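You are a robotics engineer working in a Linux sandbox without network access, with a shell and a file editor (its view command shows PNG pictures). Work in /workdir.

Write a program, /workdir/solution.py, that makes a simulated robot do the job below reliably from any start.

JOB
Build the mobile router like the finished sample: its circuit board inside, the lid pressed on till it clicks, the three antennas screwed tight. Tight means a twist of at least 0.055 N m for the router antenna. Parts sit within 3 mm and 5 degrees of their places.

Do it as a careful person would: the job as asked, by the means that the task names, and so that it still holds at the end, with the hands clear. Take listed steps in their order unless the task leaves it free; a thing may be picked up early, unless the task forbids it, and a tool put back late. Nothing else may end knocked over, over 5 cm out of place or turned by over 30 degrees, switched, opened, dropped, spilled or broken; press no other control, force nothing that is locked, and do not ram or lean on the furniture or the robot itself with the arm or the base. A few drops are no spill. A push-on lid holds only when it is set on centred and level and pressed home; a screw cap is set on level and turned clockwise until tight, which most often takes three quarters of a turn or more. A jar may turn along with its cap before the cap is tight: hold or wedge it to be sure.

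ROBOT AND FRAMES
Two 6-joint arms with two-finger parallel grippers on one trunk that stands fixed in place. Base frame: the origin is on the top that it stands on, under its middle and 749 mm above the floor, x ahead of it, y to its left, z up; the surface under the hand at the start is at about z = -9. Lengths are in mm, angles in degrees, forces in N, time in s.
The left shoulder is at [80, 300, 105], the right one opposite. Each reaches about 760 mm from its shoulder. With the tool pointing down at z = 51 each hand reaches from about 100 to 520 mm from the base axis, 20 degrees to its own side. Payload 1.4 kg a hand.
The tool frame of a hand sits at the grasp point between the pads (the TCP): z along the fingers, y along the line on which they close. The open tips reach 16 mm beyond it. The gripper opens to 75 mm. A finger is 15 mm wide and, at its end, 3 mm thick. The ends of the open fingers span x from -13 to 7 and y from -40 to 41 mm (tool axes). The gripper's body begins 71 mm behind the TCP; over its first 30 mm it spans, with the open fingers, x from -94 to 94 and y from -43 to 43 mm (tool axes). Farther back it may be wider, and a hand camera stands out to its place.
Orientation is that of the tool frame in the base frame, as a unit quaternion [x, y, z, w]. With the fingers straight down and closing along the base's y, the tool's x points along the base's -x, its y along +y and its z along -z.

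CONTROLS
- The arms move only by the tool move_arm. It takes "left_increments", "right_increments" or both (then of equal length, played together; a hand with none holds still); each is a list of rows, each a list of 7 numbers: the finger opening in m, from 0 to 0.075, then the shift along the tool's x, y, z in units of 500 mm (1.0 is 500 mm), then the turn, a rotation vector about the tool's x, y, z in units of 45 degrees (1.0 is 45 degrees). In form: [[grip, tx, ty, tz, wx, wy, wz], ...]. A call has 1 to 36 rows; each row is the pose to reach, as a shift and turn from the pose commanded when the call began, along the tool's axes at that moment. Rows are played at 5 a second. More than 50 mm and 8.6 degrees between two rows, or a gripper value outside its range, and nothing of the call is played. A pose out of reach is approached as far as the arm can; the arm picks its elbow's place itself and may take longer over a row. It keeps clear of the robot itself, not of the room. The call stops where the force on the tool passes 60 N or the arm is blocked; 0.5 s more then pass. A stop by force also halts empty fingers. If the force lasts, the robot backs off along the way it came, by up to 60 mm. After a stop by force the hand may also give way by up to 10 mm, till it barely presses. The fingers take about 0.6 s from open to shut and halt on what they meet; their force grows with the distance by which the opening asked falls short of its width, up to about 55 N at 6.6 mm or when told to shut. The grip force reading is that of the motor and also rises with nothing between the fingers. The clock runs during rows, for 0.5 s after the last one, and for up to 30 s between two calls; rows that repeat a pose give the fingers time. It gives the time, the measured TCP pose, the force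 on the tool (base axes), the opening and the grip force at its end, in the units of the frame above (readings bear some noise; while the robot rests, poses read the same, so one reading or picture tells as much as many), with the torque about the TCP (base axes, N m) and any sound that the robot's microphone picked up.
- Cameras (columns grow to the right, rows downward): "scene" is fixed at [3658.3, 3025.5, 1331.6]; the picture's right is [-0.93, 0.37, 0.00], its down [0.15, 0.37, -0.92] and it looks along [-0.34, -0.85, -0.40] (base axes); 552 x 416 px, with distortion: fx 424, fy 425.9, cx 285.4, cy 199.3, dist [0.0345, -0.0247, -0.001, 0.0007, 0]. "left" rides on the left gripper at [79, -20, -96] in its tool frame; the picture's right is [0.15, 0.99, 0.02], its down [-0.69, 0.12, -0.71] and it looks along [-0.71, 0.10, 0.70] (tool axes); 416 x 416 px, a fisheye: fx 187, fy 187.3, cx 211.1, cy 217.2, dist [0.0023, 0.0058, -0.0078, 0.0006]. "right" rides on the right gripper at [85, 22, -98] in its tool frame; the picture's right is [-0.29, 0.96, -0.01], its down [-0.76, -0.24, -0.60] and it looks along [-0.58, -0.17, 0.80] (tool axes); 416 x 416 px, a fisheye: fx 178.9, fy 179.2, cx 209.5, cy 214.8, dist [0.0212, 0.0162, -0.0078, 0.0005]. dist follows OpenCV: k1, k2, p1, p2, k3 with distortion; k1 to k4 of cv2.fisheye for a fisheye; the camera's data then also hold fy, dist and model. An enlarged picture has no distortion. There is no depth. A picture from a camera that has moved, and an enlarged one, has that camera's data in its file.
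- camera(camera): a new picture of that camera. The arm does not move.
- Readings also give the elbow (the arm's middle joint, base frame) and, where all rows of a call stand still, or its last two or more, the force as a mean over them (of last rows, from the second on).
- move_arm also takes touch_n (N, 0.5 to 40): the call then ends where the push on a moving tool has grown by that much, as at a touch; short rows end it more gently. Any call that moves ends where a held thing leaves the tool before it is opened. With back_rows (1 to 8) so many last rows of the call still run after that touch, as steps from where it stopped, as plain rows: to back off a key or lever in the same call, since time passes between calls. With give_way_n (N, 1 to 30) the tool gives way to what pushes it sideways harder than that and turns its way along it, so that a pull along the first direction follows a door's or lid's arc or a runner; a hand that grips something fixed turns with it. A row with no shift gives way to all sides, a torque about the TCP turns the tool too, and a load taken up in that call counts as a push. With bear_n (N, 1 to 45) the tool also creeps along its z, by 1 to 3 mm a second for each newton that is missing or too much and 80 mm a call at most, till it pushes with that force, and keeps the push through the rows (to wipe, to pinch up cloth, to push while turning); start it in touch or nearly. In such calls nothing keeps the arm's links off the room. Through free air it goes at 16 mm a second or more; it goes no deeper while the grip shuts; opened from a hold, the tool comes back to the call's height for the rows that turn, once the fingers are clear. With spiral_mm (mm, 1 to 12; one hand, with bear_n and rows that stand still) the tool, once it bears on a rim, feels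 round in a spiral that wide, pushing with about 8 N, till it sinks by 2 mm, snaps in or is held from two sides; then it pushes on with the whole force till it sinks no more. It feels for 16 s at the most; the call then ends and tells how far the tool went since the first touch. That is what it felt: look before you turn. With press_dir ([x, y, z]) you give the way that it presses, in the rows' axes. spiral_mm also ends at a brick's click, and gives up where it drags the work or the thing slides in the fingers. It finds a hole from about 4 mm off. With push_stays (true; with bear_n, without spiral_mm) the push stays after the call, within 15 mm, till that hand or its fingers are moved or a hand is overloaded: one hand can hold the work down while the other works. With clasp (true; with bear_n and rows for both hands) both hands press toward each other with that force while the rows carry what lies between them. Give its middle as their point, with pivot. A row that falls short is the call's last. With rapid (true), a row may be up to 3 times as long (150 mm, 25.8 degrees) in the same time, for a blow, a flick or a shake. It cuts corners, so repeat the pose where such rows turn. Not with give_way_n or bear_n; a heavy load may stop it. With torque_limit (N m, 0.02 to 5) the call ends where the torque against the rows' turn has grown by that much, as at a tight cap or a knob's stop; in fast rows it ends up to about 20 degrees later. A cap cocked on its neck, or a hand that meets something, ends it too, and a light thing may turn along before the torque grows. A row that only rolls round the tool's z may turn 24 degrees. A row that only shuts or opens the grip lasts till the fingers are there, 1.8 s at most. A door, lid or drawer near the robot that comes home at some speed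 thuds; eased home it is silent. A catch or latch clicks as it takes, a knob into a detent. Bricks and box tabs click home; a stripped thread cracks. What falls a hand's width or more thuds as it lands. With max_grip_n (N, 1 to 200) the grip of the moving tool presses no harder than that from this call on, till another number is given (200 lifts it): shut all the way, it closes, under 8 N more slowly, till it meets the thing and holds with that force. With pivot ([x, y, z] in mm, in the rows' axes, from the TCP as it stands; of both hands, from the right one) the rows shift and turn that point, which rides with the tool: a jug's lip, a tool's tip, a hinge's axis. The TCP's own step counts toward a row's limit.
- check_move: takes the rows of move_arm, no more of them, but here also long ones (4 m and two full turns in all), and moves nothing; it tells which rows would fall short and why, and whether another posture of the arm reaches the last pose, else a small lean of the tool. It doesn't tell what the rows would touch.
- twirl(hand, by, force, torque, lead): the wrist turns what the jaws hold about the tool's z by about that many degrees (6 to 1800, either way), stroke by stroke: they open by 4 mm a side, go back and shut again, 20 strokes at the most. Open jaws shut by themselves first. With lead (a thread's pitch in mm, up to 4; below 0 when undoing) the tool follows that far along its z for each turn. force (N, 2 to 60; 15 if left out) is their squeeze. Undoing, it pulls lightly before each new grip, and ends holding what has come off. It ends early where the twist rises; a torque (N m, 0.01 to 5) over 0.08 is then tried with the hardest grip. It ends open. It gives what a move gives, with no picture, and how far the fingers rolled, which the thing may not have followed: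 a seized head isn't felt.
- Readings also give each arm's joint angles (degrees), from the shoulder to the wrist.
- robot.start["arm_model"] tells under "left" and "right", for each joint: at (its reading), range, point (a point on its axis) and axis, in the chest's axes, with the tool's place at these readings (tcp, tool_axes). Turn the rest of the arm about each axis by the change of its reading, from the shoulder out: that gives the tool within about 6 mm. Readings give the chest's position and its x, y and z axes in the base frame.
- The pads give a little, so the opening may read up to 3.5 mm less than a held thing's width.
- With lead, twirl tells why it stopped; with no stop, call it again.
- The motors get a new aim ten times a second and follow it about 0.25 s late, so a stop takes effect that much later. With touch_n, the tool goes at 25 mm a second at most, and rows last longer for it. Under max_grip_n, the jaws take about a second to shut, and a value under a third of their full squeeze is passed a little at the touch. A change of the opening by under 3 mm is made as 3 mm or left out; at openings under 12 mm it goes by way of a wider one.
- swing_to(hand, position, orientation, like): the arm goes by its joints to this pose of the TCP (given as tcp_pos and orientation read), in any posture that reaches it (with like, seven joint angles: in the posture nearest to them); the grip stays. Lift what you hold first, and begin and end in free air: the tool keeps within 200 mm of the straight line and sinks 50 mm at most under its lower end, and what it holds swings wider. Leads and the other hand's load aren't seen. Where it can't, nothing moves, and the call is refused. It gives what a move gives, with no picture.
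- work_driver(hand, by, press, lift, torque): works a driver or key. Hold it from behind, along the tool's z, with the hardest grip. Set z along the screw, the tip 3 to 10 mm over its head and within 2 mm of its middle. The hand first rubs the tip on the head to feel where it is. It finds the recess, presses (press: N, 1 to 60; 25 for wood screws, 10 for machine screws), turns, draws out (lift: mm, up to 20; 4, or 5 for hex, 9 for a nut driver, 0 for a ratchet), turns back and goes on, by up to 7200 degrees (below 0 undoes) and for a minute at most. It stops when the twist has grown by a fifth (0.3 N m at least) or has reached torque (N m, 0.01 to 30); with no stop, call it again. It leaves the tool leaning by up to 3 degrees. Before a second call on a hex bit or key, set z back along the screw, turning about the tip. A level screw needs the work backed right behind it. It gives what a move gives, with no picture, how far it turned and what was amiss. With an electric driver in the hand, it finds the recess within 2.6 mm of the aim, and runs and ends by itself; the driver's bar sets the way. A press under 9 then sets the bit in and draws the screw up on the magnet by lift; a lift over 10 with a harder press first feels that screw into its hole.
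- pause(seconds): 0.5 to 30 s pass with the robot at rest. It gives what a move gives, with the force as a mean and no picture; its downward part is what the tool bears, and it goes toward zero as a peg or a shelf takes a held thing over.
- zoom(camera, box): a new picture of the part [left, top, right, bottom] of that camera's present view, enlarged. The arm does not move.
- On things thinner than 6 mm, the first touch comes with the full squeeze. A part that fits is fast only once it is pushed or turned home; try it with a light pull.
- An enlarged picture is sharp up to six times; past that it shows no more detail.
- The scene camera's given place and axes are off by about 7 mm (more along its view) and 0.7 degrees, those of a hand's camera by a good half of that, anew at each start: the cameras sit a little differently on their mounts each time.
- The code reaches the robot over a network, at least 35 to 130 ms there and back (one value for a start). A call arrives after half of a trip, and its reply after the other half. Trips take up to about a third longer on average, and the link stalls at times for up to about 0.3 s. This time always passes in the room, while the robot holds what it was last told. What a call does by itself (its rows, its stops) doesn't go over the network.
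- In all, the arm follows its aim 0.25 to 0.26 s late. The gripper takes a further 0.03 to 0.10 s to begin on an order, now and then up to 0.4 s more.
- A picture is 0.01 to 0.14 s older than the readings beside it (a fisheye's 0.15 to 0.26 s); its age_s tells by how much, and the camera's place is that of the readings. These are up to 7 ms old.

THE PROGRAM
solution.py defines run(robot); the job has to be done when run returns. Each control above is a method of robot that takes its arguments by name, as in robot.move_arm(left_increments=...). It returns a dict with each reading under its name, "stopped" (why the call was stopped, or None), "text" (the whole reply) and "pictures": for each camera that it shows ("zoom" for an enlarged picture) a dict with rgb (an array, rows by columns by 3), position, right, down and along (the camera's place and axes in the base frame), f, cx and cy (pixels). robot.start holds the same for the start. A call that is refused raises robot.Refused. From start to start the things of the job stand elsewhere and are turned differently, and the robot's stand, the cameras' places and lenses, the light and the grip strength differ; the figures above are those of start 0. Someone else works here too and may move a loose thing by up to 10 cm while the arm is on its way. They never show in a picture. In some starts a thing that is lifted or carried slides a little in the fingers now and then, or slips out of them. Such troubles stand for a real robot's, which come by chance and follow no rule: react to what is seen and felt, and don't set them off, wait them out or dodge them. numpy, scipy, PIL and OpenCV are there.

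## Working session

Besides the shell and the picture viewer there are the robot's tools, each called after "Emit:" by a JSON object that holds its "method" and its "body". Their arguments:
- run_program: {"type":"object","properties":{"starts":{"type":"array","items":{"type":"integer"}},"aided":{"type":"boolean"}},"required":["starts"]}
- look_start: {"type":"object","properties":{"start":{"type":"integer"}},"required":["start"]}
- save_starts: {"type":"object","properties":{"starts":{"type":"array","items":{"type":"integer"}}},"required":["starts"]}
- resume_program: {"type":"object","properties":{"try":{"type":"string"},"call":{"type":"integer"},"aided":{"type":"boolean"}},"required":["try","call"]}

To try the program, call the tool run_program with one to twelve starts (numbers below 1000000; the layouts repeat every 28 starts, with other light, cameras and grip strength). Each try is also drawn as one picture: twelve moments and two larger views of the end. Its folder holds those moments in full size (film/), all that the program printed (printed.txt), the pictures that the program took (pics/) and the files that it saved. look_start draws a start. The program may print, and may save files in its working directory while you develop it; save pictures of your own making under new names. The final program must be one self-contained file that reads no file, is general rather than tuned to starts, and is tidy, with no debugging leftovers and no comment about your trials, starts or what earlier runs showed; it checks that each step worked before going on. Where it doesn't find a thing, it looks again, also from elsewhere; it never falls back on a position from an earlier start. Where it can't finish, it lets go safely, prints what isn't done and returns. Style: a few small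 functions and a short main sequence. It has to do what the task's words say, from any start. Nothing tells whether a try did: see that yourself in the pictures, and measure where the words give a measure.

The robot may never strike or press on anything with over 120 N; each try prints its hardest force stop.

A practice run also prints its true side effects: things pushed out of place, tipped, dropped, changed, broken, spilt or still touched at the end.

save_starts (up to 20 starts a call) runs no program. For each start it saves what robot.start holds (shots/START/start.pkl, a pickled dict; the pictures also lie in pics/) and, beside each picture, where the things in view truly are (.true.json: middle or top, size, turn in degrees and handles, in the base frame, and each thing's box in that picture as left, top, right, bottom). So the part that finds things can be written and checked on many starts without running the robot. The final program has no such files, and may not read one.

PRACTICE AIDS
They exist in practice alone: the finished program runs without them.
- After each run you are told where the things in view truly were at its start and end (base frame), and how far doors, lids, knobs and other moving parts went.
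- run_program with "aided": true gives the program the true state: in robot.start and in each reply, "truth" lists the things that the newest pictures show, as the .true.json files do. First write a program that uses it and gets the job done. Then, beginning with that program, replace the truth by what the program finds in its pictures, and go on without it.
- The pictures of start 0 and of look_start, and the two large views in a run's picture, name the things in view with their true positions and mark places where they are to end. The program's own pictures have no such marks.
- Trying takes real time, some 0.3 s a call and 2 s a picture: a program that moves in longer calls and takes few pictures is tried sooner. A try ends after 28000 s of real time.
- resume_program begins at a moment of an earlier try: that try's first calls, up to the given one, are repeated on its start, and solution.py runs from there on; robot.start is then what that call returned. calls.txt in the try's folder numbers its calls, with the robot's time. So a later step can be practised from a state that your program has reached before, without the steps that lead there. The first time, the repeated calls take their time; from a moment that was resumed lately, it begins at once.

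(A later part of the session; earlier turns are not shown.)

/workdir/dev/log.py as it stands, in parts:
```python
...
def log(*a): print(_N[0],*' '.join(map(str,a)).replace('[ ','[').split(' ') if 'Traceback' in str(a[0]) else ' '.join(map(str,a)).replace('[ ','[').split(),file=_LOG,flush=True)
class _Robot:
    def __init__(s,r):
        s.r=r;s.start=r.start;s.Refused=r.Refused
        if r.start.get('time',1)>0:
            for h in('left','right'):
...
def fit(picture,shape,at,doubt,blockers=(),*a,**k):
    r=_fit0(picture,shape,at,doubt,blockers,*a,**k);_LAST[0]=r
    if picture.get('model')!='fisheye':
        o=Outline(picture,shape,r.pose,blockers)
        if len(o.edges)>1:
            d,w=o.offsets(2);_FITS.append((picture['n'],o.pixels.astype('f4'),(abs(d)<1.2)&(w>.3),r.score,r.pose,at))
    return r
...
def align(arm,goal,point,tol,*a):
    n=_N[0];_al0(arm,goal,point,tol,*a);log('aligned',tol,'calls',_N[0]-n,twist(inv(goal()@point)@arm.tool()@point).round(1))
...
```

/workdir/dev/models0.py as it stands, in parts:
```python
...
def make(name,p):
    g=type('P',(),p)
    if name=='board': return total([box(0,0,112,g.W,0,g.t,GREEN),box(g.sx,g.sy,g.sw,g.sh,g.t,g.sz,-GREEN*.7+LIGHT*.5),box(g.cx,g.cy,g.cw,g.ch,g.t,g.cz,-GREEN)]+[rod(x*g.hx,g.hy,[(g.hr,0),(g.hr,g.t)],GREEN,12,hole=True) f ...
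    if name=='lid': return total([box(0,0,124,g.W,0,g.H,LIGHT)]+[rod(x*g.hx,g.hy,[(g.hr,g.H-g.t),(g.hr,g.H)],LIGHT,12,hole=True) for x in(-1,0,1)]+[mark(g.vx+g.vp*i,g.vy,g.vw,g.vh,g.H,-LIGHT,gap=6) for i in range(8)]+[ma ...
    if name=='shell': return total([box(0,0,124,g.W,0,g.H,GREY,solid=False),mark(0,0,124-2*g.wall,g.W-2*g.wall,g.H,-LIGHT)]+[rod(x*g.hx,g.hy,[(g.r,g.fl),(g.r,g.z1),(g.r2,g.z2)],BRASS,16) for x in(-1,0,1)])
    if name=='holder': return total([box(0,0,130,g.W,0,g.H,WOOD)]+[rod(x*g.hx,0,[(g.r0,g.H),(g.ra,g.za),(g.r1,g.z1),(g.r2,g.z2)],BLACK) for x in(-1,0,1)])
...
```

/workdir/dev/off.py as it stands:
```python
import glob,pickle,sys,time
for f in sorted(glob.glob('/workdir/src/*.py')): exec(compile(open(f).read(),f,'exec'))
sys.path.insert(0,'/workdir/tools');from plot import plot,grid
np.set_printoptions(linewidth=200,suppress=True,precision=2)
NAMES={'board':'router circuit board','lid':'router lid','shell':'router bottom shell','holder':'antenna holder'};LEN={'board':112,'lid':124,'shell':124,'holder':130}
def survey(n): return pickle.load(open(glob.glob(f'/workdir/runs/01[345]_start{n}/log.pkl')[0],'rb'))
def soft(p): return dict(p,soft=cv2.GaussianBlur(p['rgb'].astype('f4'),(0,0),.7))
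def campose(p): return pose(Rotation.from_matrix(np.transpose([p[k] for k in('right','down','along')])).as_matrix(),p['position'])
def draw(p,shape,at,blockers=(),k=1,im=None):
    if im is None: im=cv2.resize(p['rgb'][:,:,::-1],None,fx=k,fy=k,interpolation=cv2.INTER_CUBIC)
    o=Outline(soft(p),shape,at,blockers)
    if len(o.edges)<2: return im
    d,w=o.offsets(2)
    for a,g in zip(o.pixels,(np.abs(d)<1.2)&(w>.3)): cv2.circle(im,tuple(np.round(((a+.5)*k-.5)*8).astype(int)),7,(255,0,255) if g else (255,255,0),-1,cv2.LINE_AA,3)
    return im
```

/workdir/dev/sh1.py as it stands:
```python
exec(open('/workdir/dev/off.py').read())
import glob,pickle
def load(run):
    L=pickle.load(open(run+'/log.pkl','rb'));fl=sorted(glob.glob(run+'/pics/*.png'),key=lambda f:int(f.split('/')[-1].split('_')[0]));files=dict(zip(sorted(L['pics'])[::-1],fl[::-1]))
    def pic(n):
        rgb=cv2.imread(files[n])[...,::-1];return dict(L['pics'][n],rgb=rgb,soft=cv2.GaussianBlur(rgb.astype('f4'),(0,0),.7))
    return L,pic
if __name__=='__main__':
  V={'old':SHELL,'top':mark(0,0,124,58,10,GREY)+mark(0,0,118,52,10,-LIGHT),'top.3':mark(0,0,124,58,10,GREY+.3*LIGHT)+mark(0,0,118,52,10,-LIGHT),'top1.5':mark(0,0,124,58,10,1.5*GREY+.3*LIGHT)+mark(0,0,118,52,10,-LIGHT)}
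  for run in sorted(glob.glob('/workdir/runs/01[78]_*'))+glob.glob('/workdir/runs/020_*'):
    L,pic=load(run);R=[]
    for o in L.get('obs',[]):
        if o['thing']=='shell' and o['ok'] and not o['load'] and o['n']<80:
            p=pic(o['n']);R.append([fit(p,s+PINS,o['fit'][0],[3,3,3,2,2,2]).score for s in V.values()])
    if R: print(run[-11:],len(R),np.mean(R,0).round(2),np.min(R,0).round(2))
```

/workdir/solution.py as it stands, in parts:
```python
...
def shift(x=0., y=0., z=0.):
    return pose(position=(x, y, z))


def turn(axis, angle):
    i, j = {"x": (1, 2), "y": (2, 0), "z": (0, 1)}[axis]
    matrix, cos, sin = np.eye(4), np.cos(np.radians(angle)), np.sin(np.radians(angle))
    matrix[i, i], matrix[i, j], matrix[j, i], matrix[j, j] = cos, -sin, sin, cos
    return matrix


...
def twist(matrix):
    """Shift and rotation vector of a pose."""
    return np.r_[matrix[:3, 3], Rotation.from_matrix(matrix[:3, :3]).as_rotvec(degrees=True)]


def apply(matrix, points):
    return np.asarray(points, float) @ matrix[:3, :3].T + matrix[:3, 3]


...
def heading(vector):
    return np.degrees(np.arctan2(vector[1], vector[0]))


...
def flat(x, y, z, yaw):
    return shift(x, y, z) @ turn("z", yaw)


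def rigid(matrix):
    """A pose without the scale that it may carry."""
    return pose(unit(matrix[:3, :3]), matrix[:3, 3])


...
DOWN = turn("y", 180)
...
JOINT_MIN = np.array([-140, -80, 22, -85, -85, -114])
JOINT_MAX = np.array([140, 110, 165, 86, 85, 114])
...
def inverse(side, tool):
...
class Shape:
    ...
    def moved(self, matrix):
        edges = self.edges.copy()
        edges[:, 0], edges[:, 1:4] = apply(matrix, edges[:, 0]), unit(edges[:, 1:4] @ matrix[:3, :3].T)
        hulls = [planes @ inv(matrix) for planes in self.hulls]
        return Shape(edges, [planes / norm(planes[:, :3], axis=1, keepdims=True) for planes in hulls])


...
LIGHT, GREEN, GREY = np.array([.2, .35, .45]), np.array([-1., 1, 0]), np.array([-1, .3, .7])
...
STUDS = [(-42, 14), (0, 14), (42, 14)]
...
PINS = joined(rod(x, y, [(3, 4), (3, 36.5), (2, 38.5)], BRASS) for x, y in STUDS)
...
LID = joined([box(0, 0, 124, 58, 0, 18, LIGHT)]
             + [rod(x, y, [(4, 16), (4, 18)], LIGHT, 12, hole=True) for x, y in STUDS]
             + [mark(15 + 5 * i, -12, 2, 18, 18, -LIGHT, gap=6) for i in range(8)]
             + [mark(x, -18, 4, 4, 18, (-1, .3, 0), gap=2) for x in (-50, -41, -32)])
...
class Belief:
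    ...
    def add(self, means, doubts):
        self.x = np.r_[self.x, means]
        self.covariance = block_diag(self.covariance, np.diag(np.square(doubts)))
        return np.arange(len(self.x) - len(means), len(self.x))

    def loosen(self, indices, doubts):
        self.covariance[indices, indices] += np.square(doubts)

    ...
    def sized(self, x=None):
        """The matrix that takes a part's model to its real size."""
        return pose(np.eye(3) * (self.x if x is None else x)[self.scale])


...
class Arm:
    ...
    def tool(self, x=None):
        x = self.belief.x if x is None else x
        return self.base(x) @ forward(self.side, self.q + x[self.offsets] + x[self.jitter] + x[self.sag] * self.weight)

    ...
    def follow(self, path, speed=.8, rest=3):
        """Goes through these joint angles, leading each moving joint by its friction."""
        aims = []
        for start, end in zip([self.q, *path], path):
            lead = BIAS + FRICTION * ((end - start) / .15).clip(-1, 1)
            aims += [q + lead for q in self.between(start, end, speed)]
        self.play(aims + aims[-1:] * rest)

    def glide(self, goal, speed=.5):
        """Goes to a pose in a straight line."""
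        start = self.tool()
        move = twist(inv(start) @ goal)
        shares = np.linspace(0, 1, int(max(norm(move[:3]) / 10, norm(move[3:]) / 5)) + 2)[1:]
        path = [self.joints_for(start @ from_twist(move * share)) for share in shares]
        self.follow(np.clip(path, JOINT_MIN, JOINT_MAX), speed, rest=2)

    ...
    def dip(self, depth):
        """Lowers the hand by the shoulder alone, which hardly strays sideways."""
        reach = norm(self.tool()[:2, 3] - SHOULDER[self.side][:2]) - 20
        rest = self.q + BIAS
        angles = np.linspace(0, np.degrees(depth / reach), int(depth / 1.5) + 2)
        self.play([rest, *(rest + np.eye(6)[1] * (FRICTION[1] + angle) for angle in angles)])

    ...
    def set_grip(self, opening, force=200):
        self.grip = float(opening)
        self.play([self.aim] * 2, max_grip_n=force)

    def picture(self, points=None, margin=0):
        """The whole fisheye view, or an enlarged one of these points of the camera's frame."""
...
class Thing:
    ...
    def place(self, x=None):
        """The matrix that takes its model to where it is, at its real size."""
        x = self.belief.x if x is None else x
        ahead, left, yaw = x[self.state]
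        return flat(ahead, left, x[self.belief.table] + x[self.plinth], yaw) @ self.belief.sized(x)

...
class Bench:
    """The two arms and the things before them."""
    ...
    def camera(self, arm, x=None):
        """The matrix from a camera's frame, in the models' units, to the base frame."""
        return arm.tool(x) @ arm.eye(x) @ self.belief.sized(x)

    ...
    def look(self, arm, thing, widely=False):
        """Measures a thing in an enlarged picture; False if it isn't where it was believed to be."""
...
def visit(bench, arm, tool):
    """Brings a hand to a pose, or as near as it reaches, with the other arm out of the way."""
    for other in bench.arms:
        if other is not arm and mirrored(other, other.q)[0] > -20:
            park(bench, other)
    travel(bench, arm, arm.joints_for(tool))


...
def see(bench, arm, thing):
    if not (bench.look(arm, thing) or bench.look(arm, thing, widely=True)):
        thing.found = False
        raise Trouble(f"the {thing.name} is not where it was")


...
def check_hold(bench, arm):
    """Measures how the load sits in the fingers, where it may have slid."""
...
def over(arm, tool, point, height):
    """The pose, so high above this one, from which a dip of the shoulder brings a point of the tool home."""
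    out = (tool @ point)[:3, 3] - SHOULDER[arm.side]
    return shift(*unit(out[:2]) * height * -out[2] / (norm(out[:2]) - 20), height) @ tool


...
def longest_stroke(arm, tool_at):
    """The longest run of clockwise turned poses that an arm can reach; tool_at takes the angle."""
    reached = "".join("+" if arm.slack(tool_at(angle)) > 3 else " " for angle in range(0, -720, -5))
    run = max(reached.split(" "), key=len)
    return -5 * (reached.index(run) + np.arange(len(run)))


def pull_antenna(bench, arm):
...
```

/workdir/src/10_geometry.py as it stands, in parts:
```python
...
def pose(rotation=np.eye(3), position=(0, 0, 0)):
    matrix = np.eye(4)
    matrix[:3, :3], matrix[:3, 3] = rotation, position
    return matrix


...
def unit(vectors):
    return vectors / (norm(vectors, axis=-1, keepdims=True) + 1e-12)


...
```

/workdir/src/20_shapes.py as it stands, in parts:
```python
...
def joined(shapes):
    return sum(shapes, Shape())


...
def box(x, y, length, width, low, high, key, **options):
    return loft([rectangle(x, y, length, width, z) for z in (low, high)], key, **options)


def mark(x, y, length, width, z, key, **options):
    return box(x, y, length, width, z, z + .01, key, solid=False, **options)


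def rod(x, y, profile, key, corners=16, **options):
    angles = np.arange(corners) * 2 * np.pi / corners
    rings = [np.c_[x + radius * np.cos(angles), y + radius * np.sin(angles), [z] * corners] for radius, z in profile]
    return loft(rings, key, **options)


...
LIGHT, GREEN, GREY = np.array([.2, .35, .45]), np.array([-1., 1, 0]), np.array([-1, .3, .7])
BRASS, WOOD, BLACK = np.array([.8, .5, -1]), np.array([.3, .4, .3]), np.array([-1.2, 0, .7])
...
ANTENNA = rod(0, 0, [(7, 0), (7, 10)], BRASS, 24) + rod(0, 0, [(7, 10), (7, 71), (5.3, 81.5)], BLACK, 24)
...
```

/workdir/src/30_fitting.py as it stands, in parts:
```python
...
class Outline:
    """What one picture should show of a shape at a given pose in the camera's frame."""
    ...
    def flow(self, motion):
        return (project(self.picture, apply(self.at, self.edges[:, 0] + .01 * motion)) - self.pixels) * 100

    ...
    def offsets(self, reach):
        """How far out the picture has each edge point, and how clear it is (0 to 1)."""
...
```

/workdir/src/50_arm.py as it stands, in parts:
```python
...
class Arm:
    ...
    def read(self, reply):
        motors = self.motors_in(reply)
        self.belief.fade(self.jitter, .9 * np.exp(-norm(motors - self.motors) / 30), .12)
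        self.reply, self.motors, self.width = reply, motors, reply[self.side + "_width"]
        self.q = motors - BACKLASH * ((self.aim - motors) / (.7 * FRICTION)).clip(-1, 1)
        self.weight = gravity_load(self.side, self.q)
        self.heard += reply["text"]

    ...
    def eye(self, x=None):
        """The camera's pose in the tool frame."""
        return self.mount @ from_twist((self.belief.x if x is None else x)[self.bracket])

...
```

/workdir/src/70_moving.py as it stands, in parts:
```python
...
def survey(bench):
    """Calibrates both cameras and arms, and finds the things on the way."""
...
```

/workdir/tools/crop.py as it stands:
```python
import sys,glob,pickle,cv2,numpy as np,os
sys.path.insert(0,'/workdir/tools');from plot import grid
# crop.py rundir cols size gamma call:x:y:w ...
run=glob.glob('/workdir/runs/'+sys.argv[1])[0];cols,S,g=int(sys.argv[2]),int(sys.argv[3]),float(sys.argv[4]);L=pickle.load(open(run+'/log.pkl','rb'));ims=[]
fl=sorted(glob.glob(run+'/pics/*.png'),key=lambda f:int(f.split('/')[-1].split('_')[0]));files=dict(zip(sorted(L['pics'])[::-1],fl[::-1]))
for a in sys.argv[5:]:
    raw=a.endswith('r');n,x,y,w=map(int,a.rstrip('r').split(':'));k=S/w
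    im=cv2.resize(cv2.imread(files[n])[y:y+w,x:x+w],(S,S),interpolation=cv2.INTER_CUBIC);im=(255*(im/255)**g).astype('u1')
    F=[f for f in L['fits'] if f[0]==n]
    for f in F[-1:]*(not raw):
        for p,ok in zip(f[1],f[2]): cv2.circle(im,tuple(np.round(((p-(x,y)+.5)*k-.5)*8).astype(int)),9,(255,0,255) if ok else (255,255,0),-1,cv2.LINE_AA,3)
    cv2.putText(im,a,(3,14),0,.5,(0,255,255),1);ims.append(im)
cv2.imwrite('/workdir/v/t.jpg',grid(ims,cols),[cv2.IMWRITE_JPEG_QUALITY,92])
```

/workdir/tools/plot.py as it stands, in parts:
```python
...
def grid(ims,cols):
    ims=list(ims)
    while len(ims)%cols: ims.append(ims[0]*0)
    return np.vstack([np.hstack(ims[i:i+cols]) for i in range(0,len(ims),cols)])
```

```bash
cd /workdir && python3 tools/show.py 023_start16 3 1.1 54 72 73r 75r 80r 82r 86r 90r 94; python3 -c "
import pickle
L=pickle.load(open('runs/023_start16/log.pkl','rb'))
for k,v in L['truth'].items(): print(v[0])
"
```

```text
{'name': 'router bottom shell', 'centre': [293.0, 182.0, 15.0], 'size': [121.0, 57.0, 38.0], 'yaw': 107.0, 'tilt': 0, 'foot_top_z': [-4.0, 34.0]}
{'name': 'router lid', 'centre': [293.0, 182.0, 17.0], 'size': [121.0, 57.0, 18.0], 'yaw': 107.0, 'tilt': 0, 'foot_top_z': [8.0, 25.0]}
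{'name': 'router antenna', 'centre': [348.0, 371.0, 3.0], 'size': [14.0, 14.0, 80.0], 'yaw': 42.0, 'tilt': 90, 'foot_top_z': [-6.0, 12.0]}
{'name': 'antenna holder', 'centre': [167.0, 139.0, 8.0], 'size': [127.0, 39.0, 23.0], 'yaw': -56.0, 'tilt': 0, 'foot_top_z': [-4.0, 19.0]}
{'name': 'router circuit board', 'centre': [292.0, 182.0, 10.0], 'size': [109.0, 45.0, 17.0], 'yaw': 107.0, 'tilt': 0, 'foot_top_z': [2.0, 18.0]}
```

View /workdir/v/t.jpg

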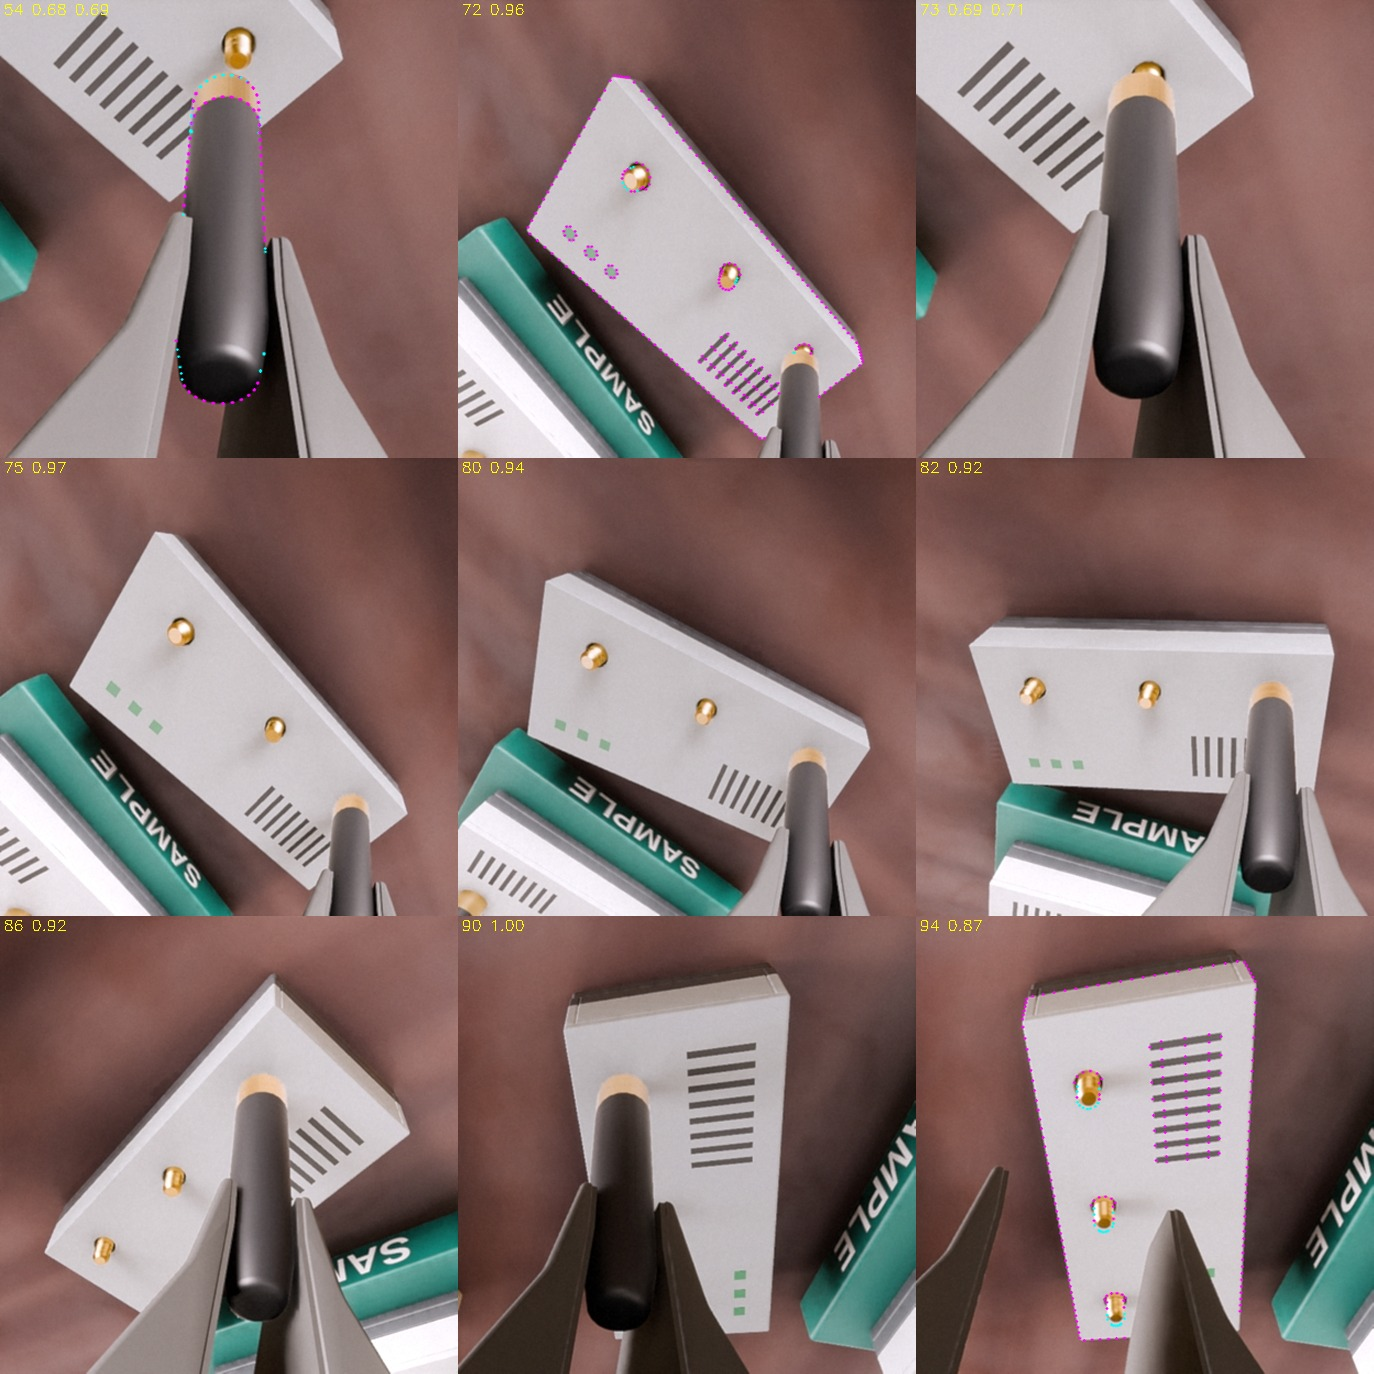

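```bash
cd /workdir && tail -2 runs/023_start16/calls.txt; head -2 runs/023_start16/calls.txt; cat > dev/e14.py <<'E'
def run(robot):
    b=Bench(robot);A=b.arms[0];A.set_grip(75);A.glide(shift(z=50)@A.tool())
    for x,y,yaw in ((349,372,0),(330,300,40),(349,310,90),(349,440,-90),(440,372,0),(290,372,0),(300,420,-45)):
        T=flat(x,y,70,yaw)@DOWN;A.follow([inverse('left',T).clip(JOINT_MIN,JOINT_MAX)])
        t=min(_TRUTH.get('router antenna',[dict(centre=(349,372,3))]),key=lambda t:t['centre'][2]);log(t)
        c=t['centre'] if t['centre'][2]<20 else (349,372,3)
        A.picture(apply(inv(b.camera(A)),np.array(c)+[[40,40,0],[-40,40,0],[40,-40,0],[-40,-40,0]]),5)
E
cat src/*.py dev/e14.py dev/log.py > solution.py
```

```text
375 424.8 s move_arm
376 424.9 s zoom
1 3.8 s move_arm
2 7.6 s move_arm
```

Emit:
{"method": "resume_program", "body": {"try": "023_start16", "call": 376, "aided": true}}

```text
start 16: the program ran to its end; ended at 467 s after 26 calls; force stops 0; side effects: none; picture: runs/024_start16/film.png
truly, at the start (base frame, mm): router bottom shell middle [194.0, -105.0, 15.0], turned 107.0 degrees; router circuit board middle [382.0, -285.0, 4.0], turned -85.0 degrees; router lid middle [373.0, -23.0, 5.0], turned -114.0 degrees; router antenna middle [142.0, 175.0, 40.0], turned 134.0 degrees; router antenna middle [167.0, 138.0, 40.0], turned 34.0 degrees; router antenna middle [191.0, 102.0, 40.0], turned 61.0 degrees; antenna holder middle [167.0, 138.0, 8.0], turned -56.0 degrees
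truly, at the end (base frame, mm): router bottom shell middle [293.0, 182.0, 15.0], turned 107.0 degrees; router lid middle [293.0, 182.0, 17.0], turned 107.0 degrees; router antenna middle [350.0, 373.0, 3.0], turned 42.0 degrees; router antenna middle [167.0, 138.0, 40.0], turned 34.0 degrees; router antenna middle [191.0, 102.0, 40.0], turned 61.0 degrees; antenna holder middle [167.0, 139.0, 8.0], turned -56.0 degrees
```

```bash
cd /workdir && cat runs/024_start16/log.txt | cut -c1-200; python3 tools/show.py 024_start16 4 .8 8-40r
```

```text
11 {'name': 'router antenna', 'centre': [350.0, 373.0, 3.0], 'size': [14.0, 14.0, 80.0], 'yaw': 42.0, 'tilt': 90, 'foot_top_z': [-4.0, 10.0]}
13 {'name': 'router antenna', 'centre': [350.0, 373.0, 3.0], 'size': [14.0, 14.0, 80.0], 'yaw': 42.0, 'tilt': 90, 'foot_top_z': [-4.0, 10.0]}
15 {'name': 'router antenna', 'centre': [350.0, 373.0, 3.0], 'size': [14.0, 14.0, 80.0], 'yaw': 42.0, 'tilt': 90, 'foot_top_z': [-4.0, 10.0]}
18 {'name': 'router antenna', 'centre': [350.0, 373.0, 3.0], 'size': [14.0, 14.0, 80.0], 'yaw': 42.0, 'tilt': 90, 'foot_top_z': [-4.0, 10.0]}
21 {'name': 'router antenna', 'centre': [350.0, 373.0, 3.0], 'size': [14.0, 14.0, 80.0], 'yaw': 42.0, 'tilt': 90, 'foot_top_z': [-4.0, 10.0]}
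23 {'name': 'router antenna', 'centre': [350.0, 373.0, 3.0], 'size': [14.0, 14.0, 80.0], 'yaw': 42.0, 'tilt': 90, 'foot_top_z': [-4.0, 10.0]}
25 {'name': 'router antenna', 'centre': [350.0, 373.0, 3.0], 'size': [14.0, 14.0, 80.0], 'yaw': 42.0, 'tilt': 90, 'foot_top_z': [-4.0, 10.0]}
26 cpu 0.156337459
```

View /workdir/v/t.jpg

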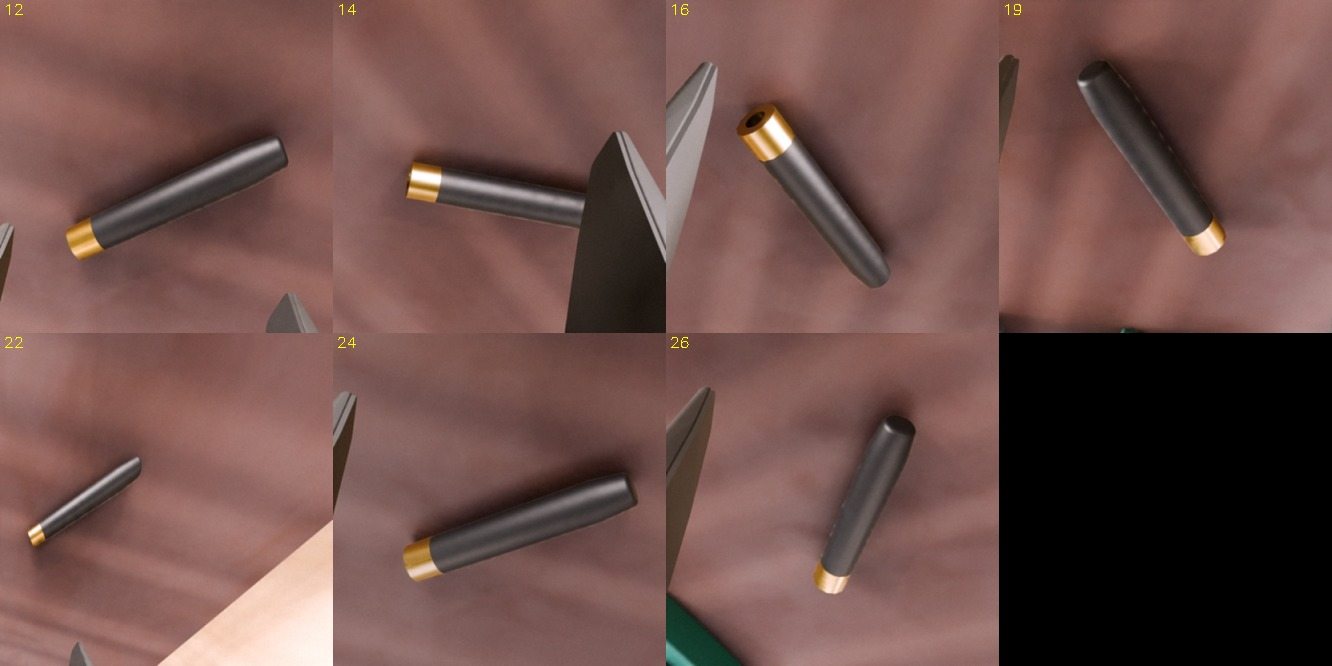

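```bash
cd /workdir && python3 tools/crop.py 024_start16 3 450 .7 16:75:115:100r 24:70:130:320r 12:70:130:300r; cp v/t.jpg v/a.jpg; python3 tools/crop.py 023_start16 3 450 .8 94:135:100:45r 94:148:212:45r 82:85:192:45r; python3 -c "
import cv2,numpy as np
cv2.imwrite('v/t.jpg',np.vstack([cv2.imread('v/a.jpg'),cv2.imread('v/t.jpg')]))"
```

```text
(no output)
```

View /workdir/v/t.jpg

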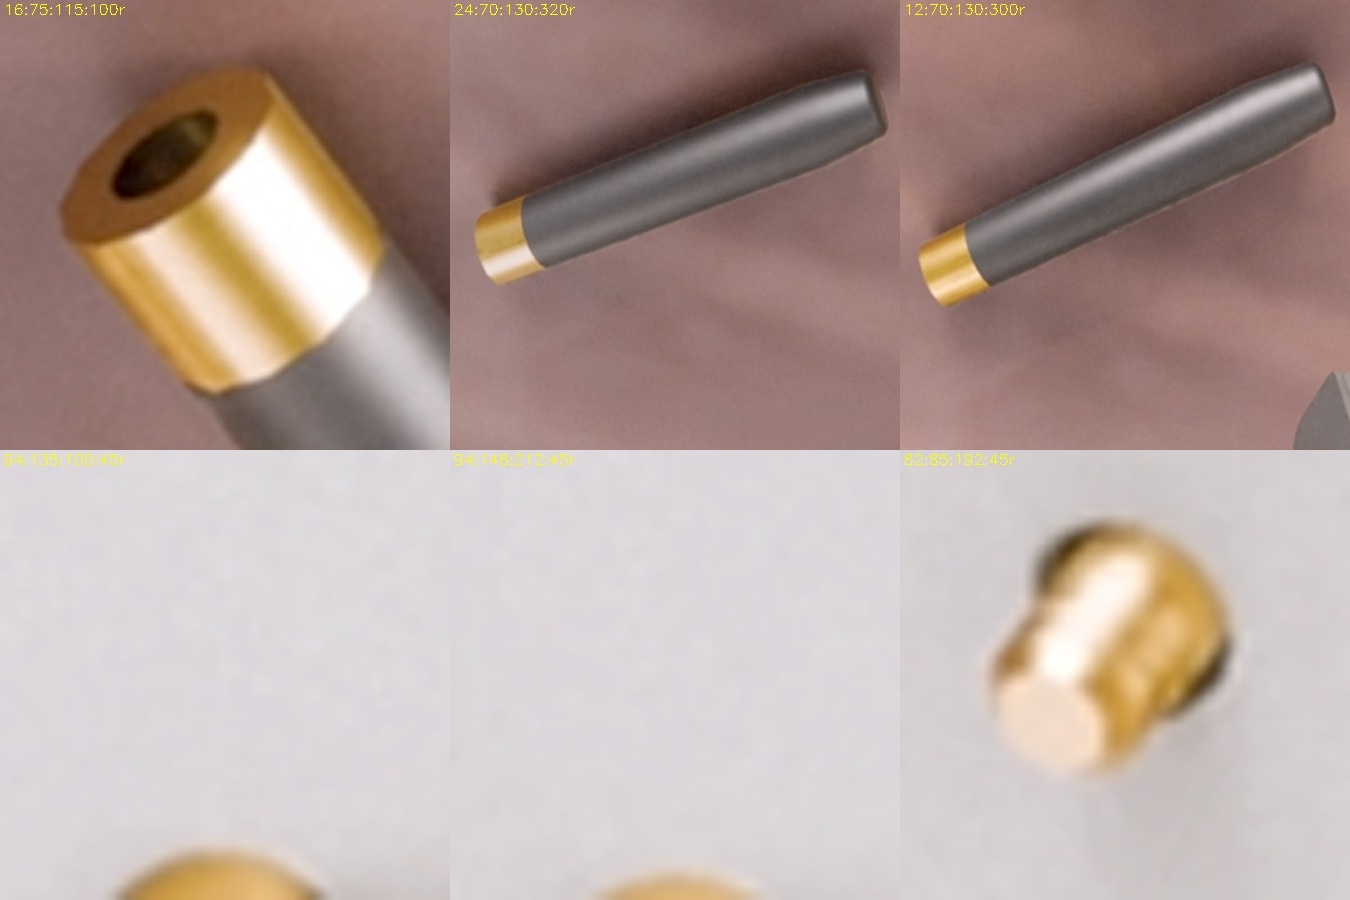

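```bash
cd /workdir && cat > dev/t.py <<'E'
__name__='x';exec(open('dev/sh1.py').read())
L,pic=load('runs/023_start16')
A=[f for f in L['fits'] if f[0] in(54,73,78)]
for f in A: print(f[0],f[4][:3,3],f[4][:3,2])
a=A[-1][4]
for o in L['obs']:
    if o['n']>=68: r=inv(o['fit'][0])@a;print(o['n'],r[:3,3]-(42,14,0),np.degrees(r[:2,2]))
# sizes
S=[]
for n in range(28):
    t=survey(n)['truth'];k=np.mean([t[NAMES[a]]['size'][0]/LEN[a] for a in NAMES]);z0=np.mean([t[NAMES[a]]['foot_top_z'][0] for a in NAMES])
    S.append(np.r_[[v for a in NAMES for v in t[NAMES[a]]['size']],t['router antenna']['size'],t['router antenna']['foot_top_z'][0]-z0]/k)
print(list(NAMES),np.mean(S,0))
E
python3 dev/t.py
```

```text
54 [ 20.73 -45.87 171.31] [-0.1   0.66 -0.74]
54 [ 20.71 -45.87 171.32] [-0.1   0.66 -0.74]
73 [ 20.69 -45.96 171.43] [-0.1   0.66 -0.74]
73 [ 20.7  -45.97 171.45] [-0.1   0.66 -0.74]
78 [ 20.68 -45.89 171.4 ] [-0.1   0.66 -0.75]
78 [ 20.68 -45.89 171.43] [-0.1   0.66 -0.75]
68 [ 0.   -1.65 41.35] [-0.46 -0.51]
70 [-0.07 -1.65 41.34] [-0.46 -0.55]
72 [-0.97 -1.15 41.55] [-0.28 -0.65]
75 [-0.22  0.62 36.18] [-1.39 -2.73]
77 [-0.33  0.67 36.21] [-1.42 -2.66]
80 [ 0.68  0.88 36.15] [-0.25 -0.12]
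82 [ 0.62  1.24 36.06] [-0.16 -0.1 ]
84 [ 1.12  0.77 35.81] [-0.05 -0.  ]
86 [ 1.03  0.8  36.23] [ 0.03 -0.15]
88 [ 1.13  0.91 35.31] [0.38 0.46]
90 [ 1.35  0.72 35.64] [0.15 0.04]
94 [ 1.48  0.78 35.75] [ 0.16 -0.04]Traceback (most recent call last):
  File "/workdir/dev/t.py", line 12, in <module>
    S.append(np.r_[[v for a in NAMES for v in t[NAMES[a]]['size']],t['router antenna']['size'],t['router antenna']['foot_top_z'][0]-z0]/k)
                                                                   ~^^^^^^^^^^^^^^^^^^
KeyError: 'router antenna'
```

```bash
cd /workdir && cat > dev/e15.py <<'E'
def run(robot):
    b=Bench(robot);R=b.router;b.things.remove(b.board);b.things.remove(b.lid)
    R.shape=PINS.moved(shift(z=-1.5))+LID.moved(shift(z=10));R.face=(124,58,24,LIGHT);survey(b);A=b.arms[0]
    pull_antenna(b,A);stud=min(STUDS,key=lambda s:norm(apply(R.place(),(*s,0))[:2]-(60,300)))
    T=lambda h,a,d=(0,0):rigid(R.place()@shift(*np.add(stud,d),h))@turn('z',a)@inv(A.hold)
    an=longest_stroke(A,lambda a:T(50,a));log(an[0],an[-1])
    def rel():
        b.belief.loosen(R.state,.5);b.look(A,R);r=inv(_LAST[0].pose)@H;return np.r_[r[:3,3]-(*stud,0),np.degrees(r[:2,2])].round(2)
    for a in (an[5],an[-6]):
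        visit(b,A,T(56,a));see(b,A,R);check_hold(b,A);H=inv(b.camera(A))@A.tool()@A.hold@b.belief.sized();A.glide(T(42,a),.2)
        log('RES yaw',heading((inv(R.place())@A.tool())[:,0]),'hold',twist(A.hold@DOWN))
        for d in [(0,0),(0,-1),(-1,0),(1,0),(0,1),(-1,-1.5),(1,-1.5),(0,-2)]:
            align(A,lambda:over(A,T(36.5,a,d),A.hold,3),A.hold,.7,lambda:b.look(A,R))
            r0=rel();A.dip(9);log('RES',d,r0,'->',rel(),A.reply['left_force']);A.glide(T(41,a),.2)
E
cat src/*.py dev/e15.py dev/log.py > solution.py
```

```text
(no output)
```

Emit:
{"method": "resume_program", "body": {"try": "020_start16", "call": 282}}

```text
start 16: the program ran to its end; ended at 540 s after 253 calls; force stops 0; side effects: mr antenna0 is still touched; picture: runs/025_start16/film.png
truly, at the start (base frame, mm): router bottom shell middle [194.0, -105.0, 15.0], turned 107.0 degrees; router circuit board middle [382.0, -285.0, 4.0], turned -85.0 degrees; router lid middle [373.0, -23.0, 5.0], turned -114.0 degrees; router antenna middle [142.0, 175.0, 40.0], turned 134.0 degrees; router antenna middle [167.0, 138.0, 40.0], turned 34.0 degrees; router antenna middle [191.0, 102.0, 40.0], turned 61.0 degrees; antenna holder middle [167.0, 138.0, 8.0], turned -56.0 degrees
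truly, at the end (base frame, mm): router bottom shell middle [220.0, 232.0, 37.0], turned -32.0 degrees; router circuit board middle [221.0, 233.0, 32.0], turned -32.0 degrees; router lid middle [220.0, 232.0, 38.0], turned -32.0 degrees; router antenna middle [262.0, 222.0, 90.0], turned 175.0 degrees; router antenna middle [167.0, 137.0, 40.0], turned 33.0 degrees; router antenna middle [192.0, 101.0, 40.0], turned 61.0 degrees; antenna holder middle [167.0, 137.0, 8.0], turned -56.0 degrees
CRASH Trouble('the shell is not where it was')
```

```bash
cd /workdir && grep -v "look\|aligned\|dip" runs/025_start16/log.txt | cut -c1-200
```

```text
39 >> pull_antenna ['left']
56 measure 0.62 [1.1 0.1 -0.1 -0.3 -0.4 -0.2]
56 -285 -520
61 measure 0.68 [0.1 0.3 -0. -0.2 -0.2 0.1]
62 RES yaw 140.57205709999005 hold [ 0.29 -0. 72.56 0.56 -0.08 -89.54]
68 RES (0, 0) [-0.75 -0.42 39.38 0.09 0.58] -> [0.84 1.23 30.58 -0.98 -1.1 ] [-4.0, 0.6, 1.8]
84 surprise [-0.49 2.56 -7.61 -0.03 0.46 -0.24]
84 surprise [-0.49 2.56 -7.61 -0.03 0.46 -0.24]
85 surprise [-0.43 2.76 -7.49 0.22 0.62 -0.36]
85 surprise [-0.43 2.76 -7.49 0.22 0.62 -0.36]
87 RES (0, -1) [-0.05 0.31 30.72 0.3 0.04] -> [1.54 0.08 30.05 -1.55 -0.91] [-4.1, 1.3, 2.6]
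105 surprise [1.75 3.42 -7.99 -0.2 0.04 -1.1 ]
105 surprise [1.75 3.42 -7.99 -0.2 0.04 -1.1 ]
107 surprise [1.92 2.31 -8.21 -0.05 0.16 -1. ]
107 surprise [1.92 2.31 -8.21 -0.05 0.16 -1. ]
108 surprise [1.91 2.31 -8.21 -0.04 0.16 -0.99]
108 surprise [1.91 2.31 -8.21 -0.04 0.16 -0.99]
110 RES (-1, 0) [0.65 -0.4 30.88 -0.04 0.09] -> [1.82 -0.35 30.45 -1.31 -1.51] [-3.5, 1.4, 3.3]
142 surprise [-1.75 0.83 -8.01 -0.44 0.26 -1.35]
142 surprise [-1.75 0.83 -8.01 -0.44 0.26 -1.35]
144 surprise [-1.49 0.76 -8.24 -0.36 0.29 -1.25]
144 surprise [-1.49 0.76 -8.24 -0.36 0.29 -1.25]
146 RES (1, 0) [0.71 -0.61 30.98 -0.11 0.14] -> [2.02 -0.63 30.71 -1.62 -1.27] [-2.7, 0.8, 2.1]
152 surprise [-1.14 1.92 -7.67 -0.26 -0.39 -1.81]
152 surprise [-1.14 1.92 -7.67 -0.26 -0.39 -1.81]
154 surprise [0.05 2.41 -7.65 0.03 -0.21 -1.88]
154 surprise [0.05 2.41 -7.65 0.03 -0.21 -1.88]
156 surprise [-0.2 -0.87 -7.5 -0.11 -0.17 -1.37]
156 surprise [-0.2 -0.87 -7.5 -0.11 -0.17 -1.37]
158 surprise [-0.89 -0.43 -7.54 0.07 -0.09 -1.54]
158 surprise [-0.89 -0.43 -7.54 0.07 -0.09 -1.54]
160 surprise [-0.29 0.07 -7.32 -0.19 -0.09 -1.77]
160 surprise [-0.29 0.07 -7.32 -0.19 -0.09 -1.77]
162 surprise [1.45 2.93 -7.87 0.06 -0.32 -2.05]
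162 surprise [1.45 2.93 -7.87 0.06 -0.32 -2.05]
164 surprise [1.16 1.03 -7.75 -0.11 -0.25 -1.88]
164 surprise [1.16 1.03 -7.75 -0.11 -0.25 -1.88]
166 surprise [0.68 0.59 -7.7 -0.15 -0.18 -1.76]
166 surprise [0.68 0.59 -7.7 -0.15 -0.18 -1.76]
168 surprise [0.86 0.76 -7.72 -0.05 -0.21 -1.85]
168 surprise [0.86 0.76 -7.72 -0.05 -0.21 -1.85]
170 surprise [0.83 0.81 -7.68 -0.07 -0.17 -1.94]
170 surprise [0.83 0.81 -7.68 -0.07 -0.17 -1.94]
171 surprise [0.81 0.79 -7.67 -0.1 -0.18 -1.94]
171 surprise [0.81 0.79 -7.67 -0.1 -0.18 -1.94]
173 RES (0, 1) [1.17 -0.91 31.05 -0.36 0.3 ] -> [1.67 -0.66 30.11 -1.65 -0.99] [-3.7, 2.2, 2.7]
189 surprise [0.49 5.1 -7.57 0.19 0.18 -1.4 ]
189 surprise [0.49 5.1 -7.57 0.19 0.18 -1.4 ]
193 surprise [-0.03 2.51 -8.22 -0.21 0.21 -1.64]
193 surprise [-0.03 2.51 -8.22 -0.21 0.21 -1.64]
195 surprise [-0.1 2.75 -8.1 -0.25 0.23 -1.68]
195 surprise [-0.1 2.75 -8.1 -0.25 0.23 -1.68]
197 surprise [-0.16 2.87 -7.99 -0.22 0.28 -1.68]
197 surprise [-0.16 2.87 -7.99 -0.22 0.28 -1.68]
203 surprise [-0.18 2.83 -8.19 -0.19 0.3 -1.78]
203 surprise [-0.18 2.83 -8.19 -0.19 0.3 -1.78]
205 surprise [-0.11 2.56 -8.16 -0.17 0.31 -1.63]
205 surprise [-0.11 2.56 -8.16 -0.17 0.31 -1.63]
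207 surprise [1.11 4.36 -8.41 -0.11 0.07 -1.51]
207 surprise [1.11 4.36 -8.41 -0.11 0.07 -1.51]
209 RES (-1, -1.5) [0.66 -0.62 31.07 -0.09 0.32] -> [1.65 -0.7 30.54 -1.77 -1.04] [-3.9, 0.8, 2.1]
222 RES (1, -1.5) [2.35 2.77 38.92 0.09 0.81] -> [1.53 -0.65 31.2 -1.66 -0.23] [-4.0, 0.4, 0.1]
240 surprise [0.82 3.19 -7.83 -0.53 -0.45 -1.88]
240 surprise [0.82 3.19 -7.83 -0.53 -0.45 -1.88]
247 RES (0, -2) [3.16 2.41 39.73 -0.44 -0.2 ] -> [2. -1.21 30.71 -1.95 -1.12] [-4.3, 0.5, 2.8]
253 Traceback (most recent call last):
  File "solution.py", line 1178, in run
    try: _run0(_Robot(robot))
         ~~~~~^^^^^^^^^^^^^^^
  File "solution.py", line 1097, in run
    visit(b,A,T(56,a));see(b,A,R);check_hold(b,A);H=inv(b.camera(A))@A.tool()@A.hold@b.belief.sized();A.glide(T(42,a),.2)
                       ~~~^^^^^^^
  File "solution.py", line 841, in see
    raise Trouble(f"the {thing.name} is not where it was")
<run_path>.Trouble: the shell is not where it was

253 cpu 13.219548582
```

```bash
cd /workdir && cat > dev/par.py <<'E'
__name__='x';exec(open('/workdir/dev/sh1.py').read())
def refine(make,p0,sig,views,iters=4,reach=3):
    p0=np.array(p0,float);p=p0.copy()
    for it in range(iters):
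        S=make(p);D=[]
        for i in range(len(p)):
            e=make(p+np.eye(len(p))[i]*1e-4).edges
            D.append((e[:,0]-S.edges[:,0])*1e4 if e.shape==S.edges.shape else -(make(p-np.eye(len(p))[i]*1e-4).edges[:,0]-S.edges[:,0])*1e4)
        idx={e[:2].tobytes():i for i,e in enumerate(S.edges)};H=np.diag(1/np.square(sig));g=H@(p0-p);sc=[]
        for v in views:
            f=fit(v[0],S,v[1],[3,3,3,3,3,1],v[2],(4,3,2,2));v[1]=f.pose;sc.append(f.score)
            o=Outline(v[0],S,f.pose,v[2]);d,w=o.offsets(reach);I=[idx[e[:2].tobytes()] for e in o.edges]
            Jp=np.stack([(o.flow(k[I])*o.outward).sum(1) for k in D],1);J=o.jacobian;w=w/(1+(d/(reach/2))**2)**2
            A=J.T@(J*w[:,None])+np.eye(6)*.01;B=J.T@(Jp*w[:,None])
            H=H+Jp.T@(Jp*w[:,None])-B.T@solve(A,B);g=g+Jp.T@(w*d)-B.T@solve(A,J.T@(w*d))
        p=p+solve(H,g);print(round(np.mean(sc),3),p)
    print('  +-',np.sqrt(np.diag(inv(H))));return p
E
cat > dev/t.py <<'E'
exec(open('dev/par.py').read())
V=[]
for run in ('018_start11','018_start16','018_start22','018_start23','020_start16','018_start5'):
    L,pic=load('runs/'+run)
    V+=[[pic(o['n']),o['fit'][0],()] for o in L['obs'] if o['thing']=='shell' and o['ok'] and not o['load'] and o['n']<80 and norm(o['fit'][0][:3,3])<330]
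print(len(V),'width, inner l, inner w, r, zc, rt, zt, sx, sy')
refine(lambda p:mark(0,0,124,p[0],12,GREY+.3*LIGHT)+mark(0,0,p[1],p[2],12,-LIGHT)+joined(rod(x*p[7],p[8],[(p[9],8),(p[9],28),(p[3],30),(p[3],p[4]),(p[5],p[6])],BRASS) for x in(-1,0,1)),[58,118,52,2.8,37.3,2,39,42,14,3.2],[1]*10,V)
V=[]
for run in ('023_start16','025_start16','020_start16'):
    L,pic=load('runs/'+run)
    V+=[[pic(o['n']),o['fit'][0],()] for o in L['obs'] if o['thing']=='shell' and o['ok'] and (o['n']>231 if run<'021' else o['n']<95) and norm(o['fit'][0][:3,3])<330][::2]
print(len(V),'r, zc, rt, zt, dx, dy')
refine(lambda p:LID.moved(shift(z=10))+joined(rod(x+p[4],y+p[5],[(p[0],28.1),(p[0],p[1]),(p[2],p[3])],BRASS,gap=1.5) for x,y in STUDS[:2]),[2.8,35.3,2,37,0,0],[1]*6,V)
L,pic=load('runs/020_start16');V=[[pic(o['n']),o['fit'][0],()] for o in L['obs'] if o['thing']=='shell' and o['ok'] and o['n']>231]
L,pic=load('runs/023_start16');V+=[[pic(o['n']),o['fit'][0],()] for o in L['obs'] if o['thing']=='shell' and o['ok']]
print('shell bottom');refine(lambda p:LID.moved(shift(z=10))+box(0,0,124,58,p[0],10,GREY),[-1.1],[1],V)
E
python3 dev/t.py
```

```text
28 width, inner l, inner w, r, zc, rt, zt, sx, sy
0.833 [ 58.12 118.23  52.08   2.87  37.86   2.1   39.29  42.01  13.97   3.1 ]
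0.857 [ 58.15 118.31  52.1    2.96  37.85   2.1   39.37  42.03  13.96   3.05]
0.861 [ 58.16 118.34  52.1    3.02  37.76   2.13  39.35  42.03  13.96   3.03]
0.863 [ 58.17 118.35  52.11   3.05  37.72   2.14  39.33  42.04  13.96   3.02]
  +- [0.03 0.04 0.03 0.02 0.11 0.16 0.2  0.02 0.02 0.01]
21 r, zc, rt, zt, dx, dy
0.878 [ 2.95 34.93  2.01 36.65  0.03  0.01]
0.881 [ 3.02 34.86  1.99 36.69  0.05  0.03]
0.881 [ 3.05 34.83  1.99 36.7   0.06  0.04]
0.882 [ 3.08 34.82  1.98 36.71  0.06  0.05]
  +- [0.02 0.15 0.19 0.22 0.04 0.03]
shell bottom
0.892 [-0.92]
0.892 [-0.86]
0.892 [-0.83]
0.892 [-0.83]
  +- [0.11]
```

```bash
cd /workdir && cat > dev/t.py <<'E'
exec(open('dev/par.py').read())
S=[];A=[]
for n in range(28):
    t=survey(n)['truth'];k=np.mean([t[NAMES[a]]['size'][0]/LEN[a] for a in NAMES]);z0=np.mean([t[NAMES[a]]['foot_top_z'][0] for a in NAMES])
    S.append(np.r_[[v for a in NAMES for v in t[NAMES[a]]['size']]]/k)
    A+=[np.r_[v['size'],v['foot_top_z'][0]-z0]/k for a,v in t.items() if 'antenna' in a and 'holder' not in a]
print(list(NAMES),np.mean(S,0),np.mean(A,0))
mk=lambda p:rod(0,0,[(p[0],0),(p[0],p[1])],BRASS,24)+rod(0,0,[(p[2],p[1]),(p[3],p[4]),(p[5],81),(p[5]-p[6],82)],BLACK,24)
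L,pic=load('runs/024_start16');V=[]
ends={12:((92,305),(352,187)),16:((113,150),(270,345)),19:((268,308),(117,88)),24:((97,287),(372,195)),26:((203,315),(293,118))}
for n,(a,b) in ends.items():
    p=pic(n);ray=lambda u:unit(np.r_[(np.array(u)-(p['cx'],p['cy']))/p['f'],1]);C=campose(p);best=None
    hit=lambda r:r*(3-C[2,3])/(C[2,:3]@r)
    P,Q=hit(ray(a)),hit(ray(b));k=82/norm(P-Q);z=unit(Q-P);x=unit(np.cross(z,P));at=pose(np.c_[x,np.cross(z,x),z],P*k)
    f=fit(p,ANTENNA,at,[5]*6);print(n,f.score);V.append([p,f.pose,()])
print('rn hn r1 r2 zt rt round');p=refine(mk,[7,10,7,7,70.5,5.3,.7],[1,1,1,1,3,1,.5],V)
cv2.imwrite('v/t.jpg',grid([draw(v[0],mk(p),v[1],(),1.5) for v in V[:4]],2))
E
python3 dev/t.py
```

```text
['board', 'lid', 'shell', 'holder'] [111.96  46.    17.02 124.03  58.06  18.02 124.03  58.06  38.95 129.98  39.94  24.03] nan
12 0.7390510686238605
16 0.6000137297312418
19 0.37475339041815864
24 0.680267088148329
26 0.6993451102574666
rn hn r1 r2 zt rt round
0.634 [ 6.9  10.73  6.92  6.93 70.58  5.43  0.88]
0.733 [ 6.86 11.    6.9   6.9  70.66  5.47  0.91]
0.777 [ 6.85 11.03  6.87  6.9  70.67  5.51  0.88]
0.787 [ 6.84 11.    6.84  6.91 70.63  5.52  0.84]
  +- [0.06 0.13 0.05 0.07 0.84 0.11 0.18]
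numpy/_core/fromnumeric.py:3860: RuntimeWarning: Mean of empty slice.
  return _methods._mean(a, axis=axis, dtype=dtype,
numpy/_core/_methods.py:144: RuntimeWarning: invalid value encountered in scalar divide
  ret = ret.dtype.type(ret / rcount)
```

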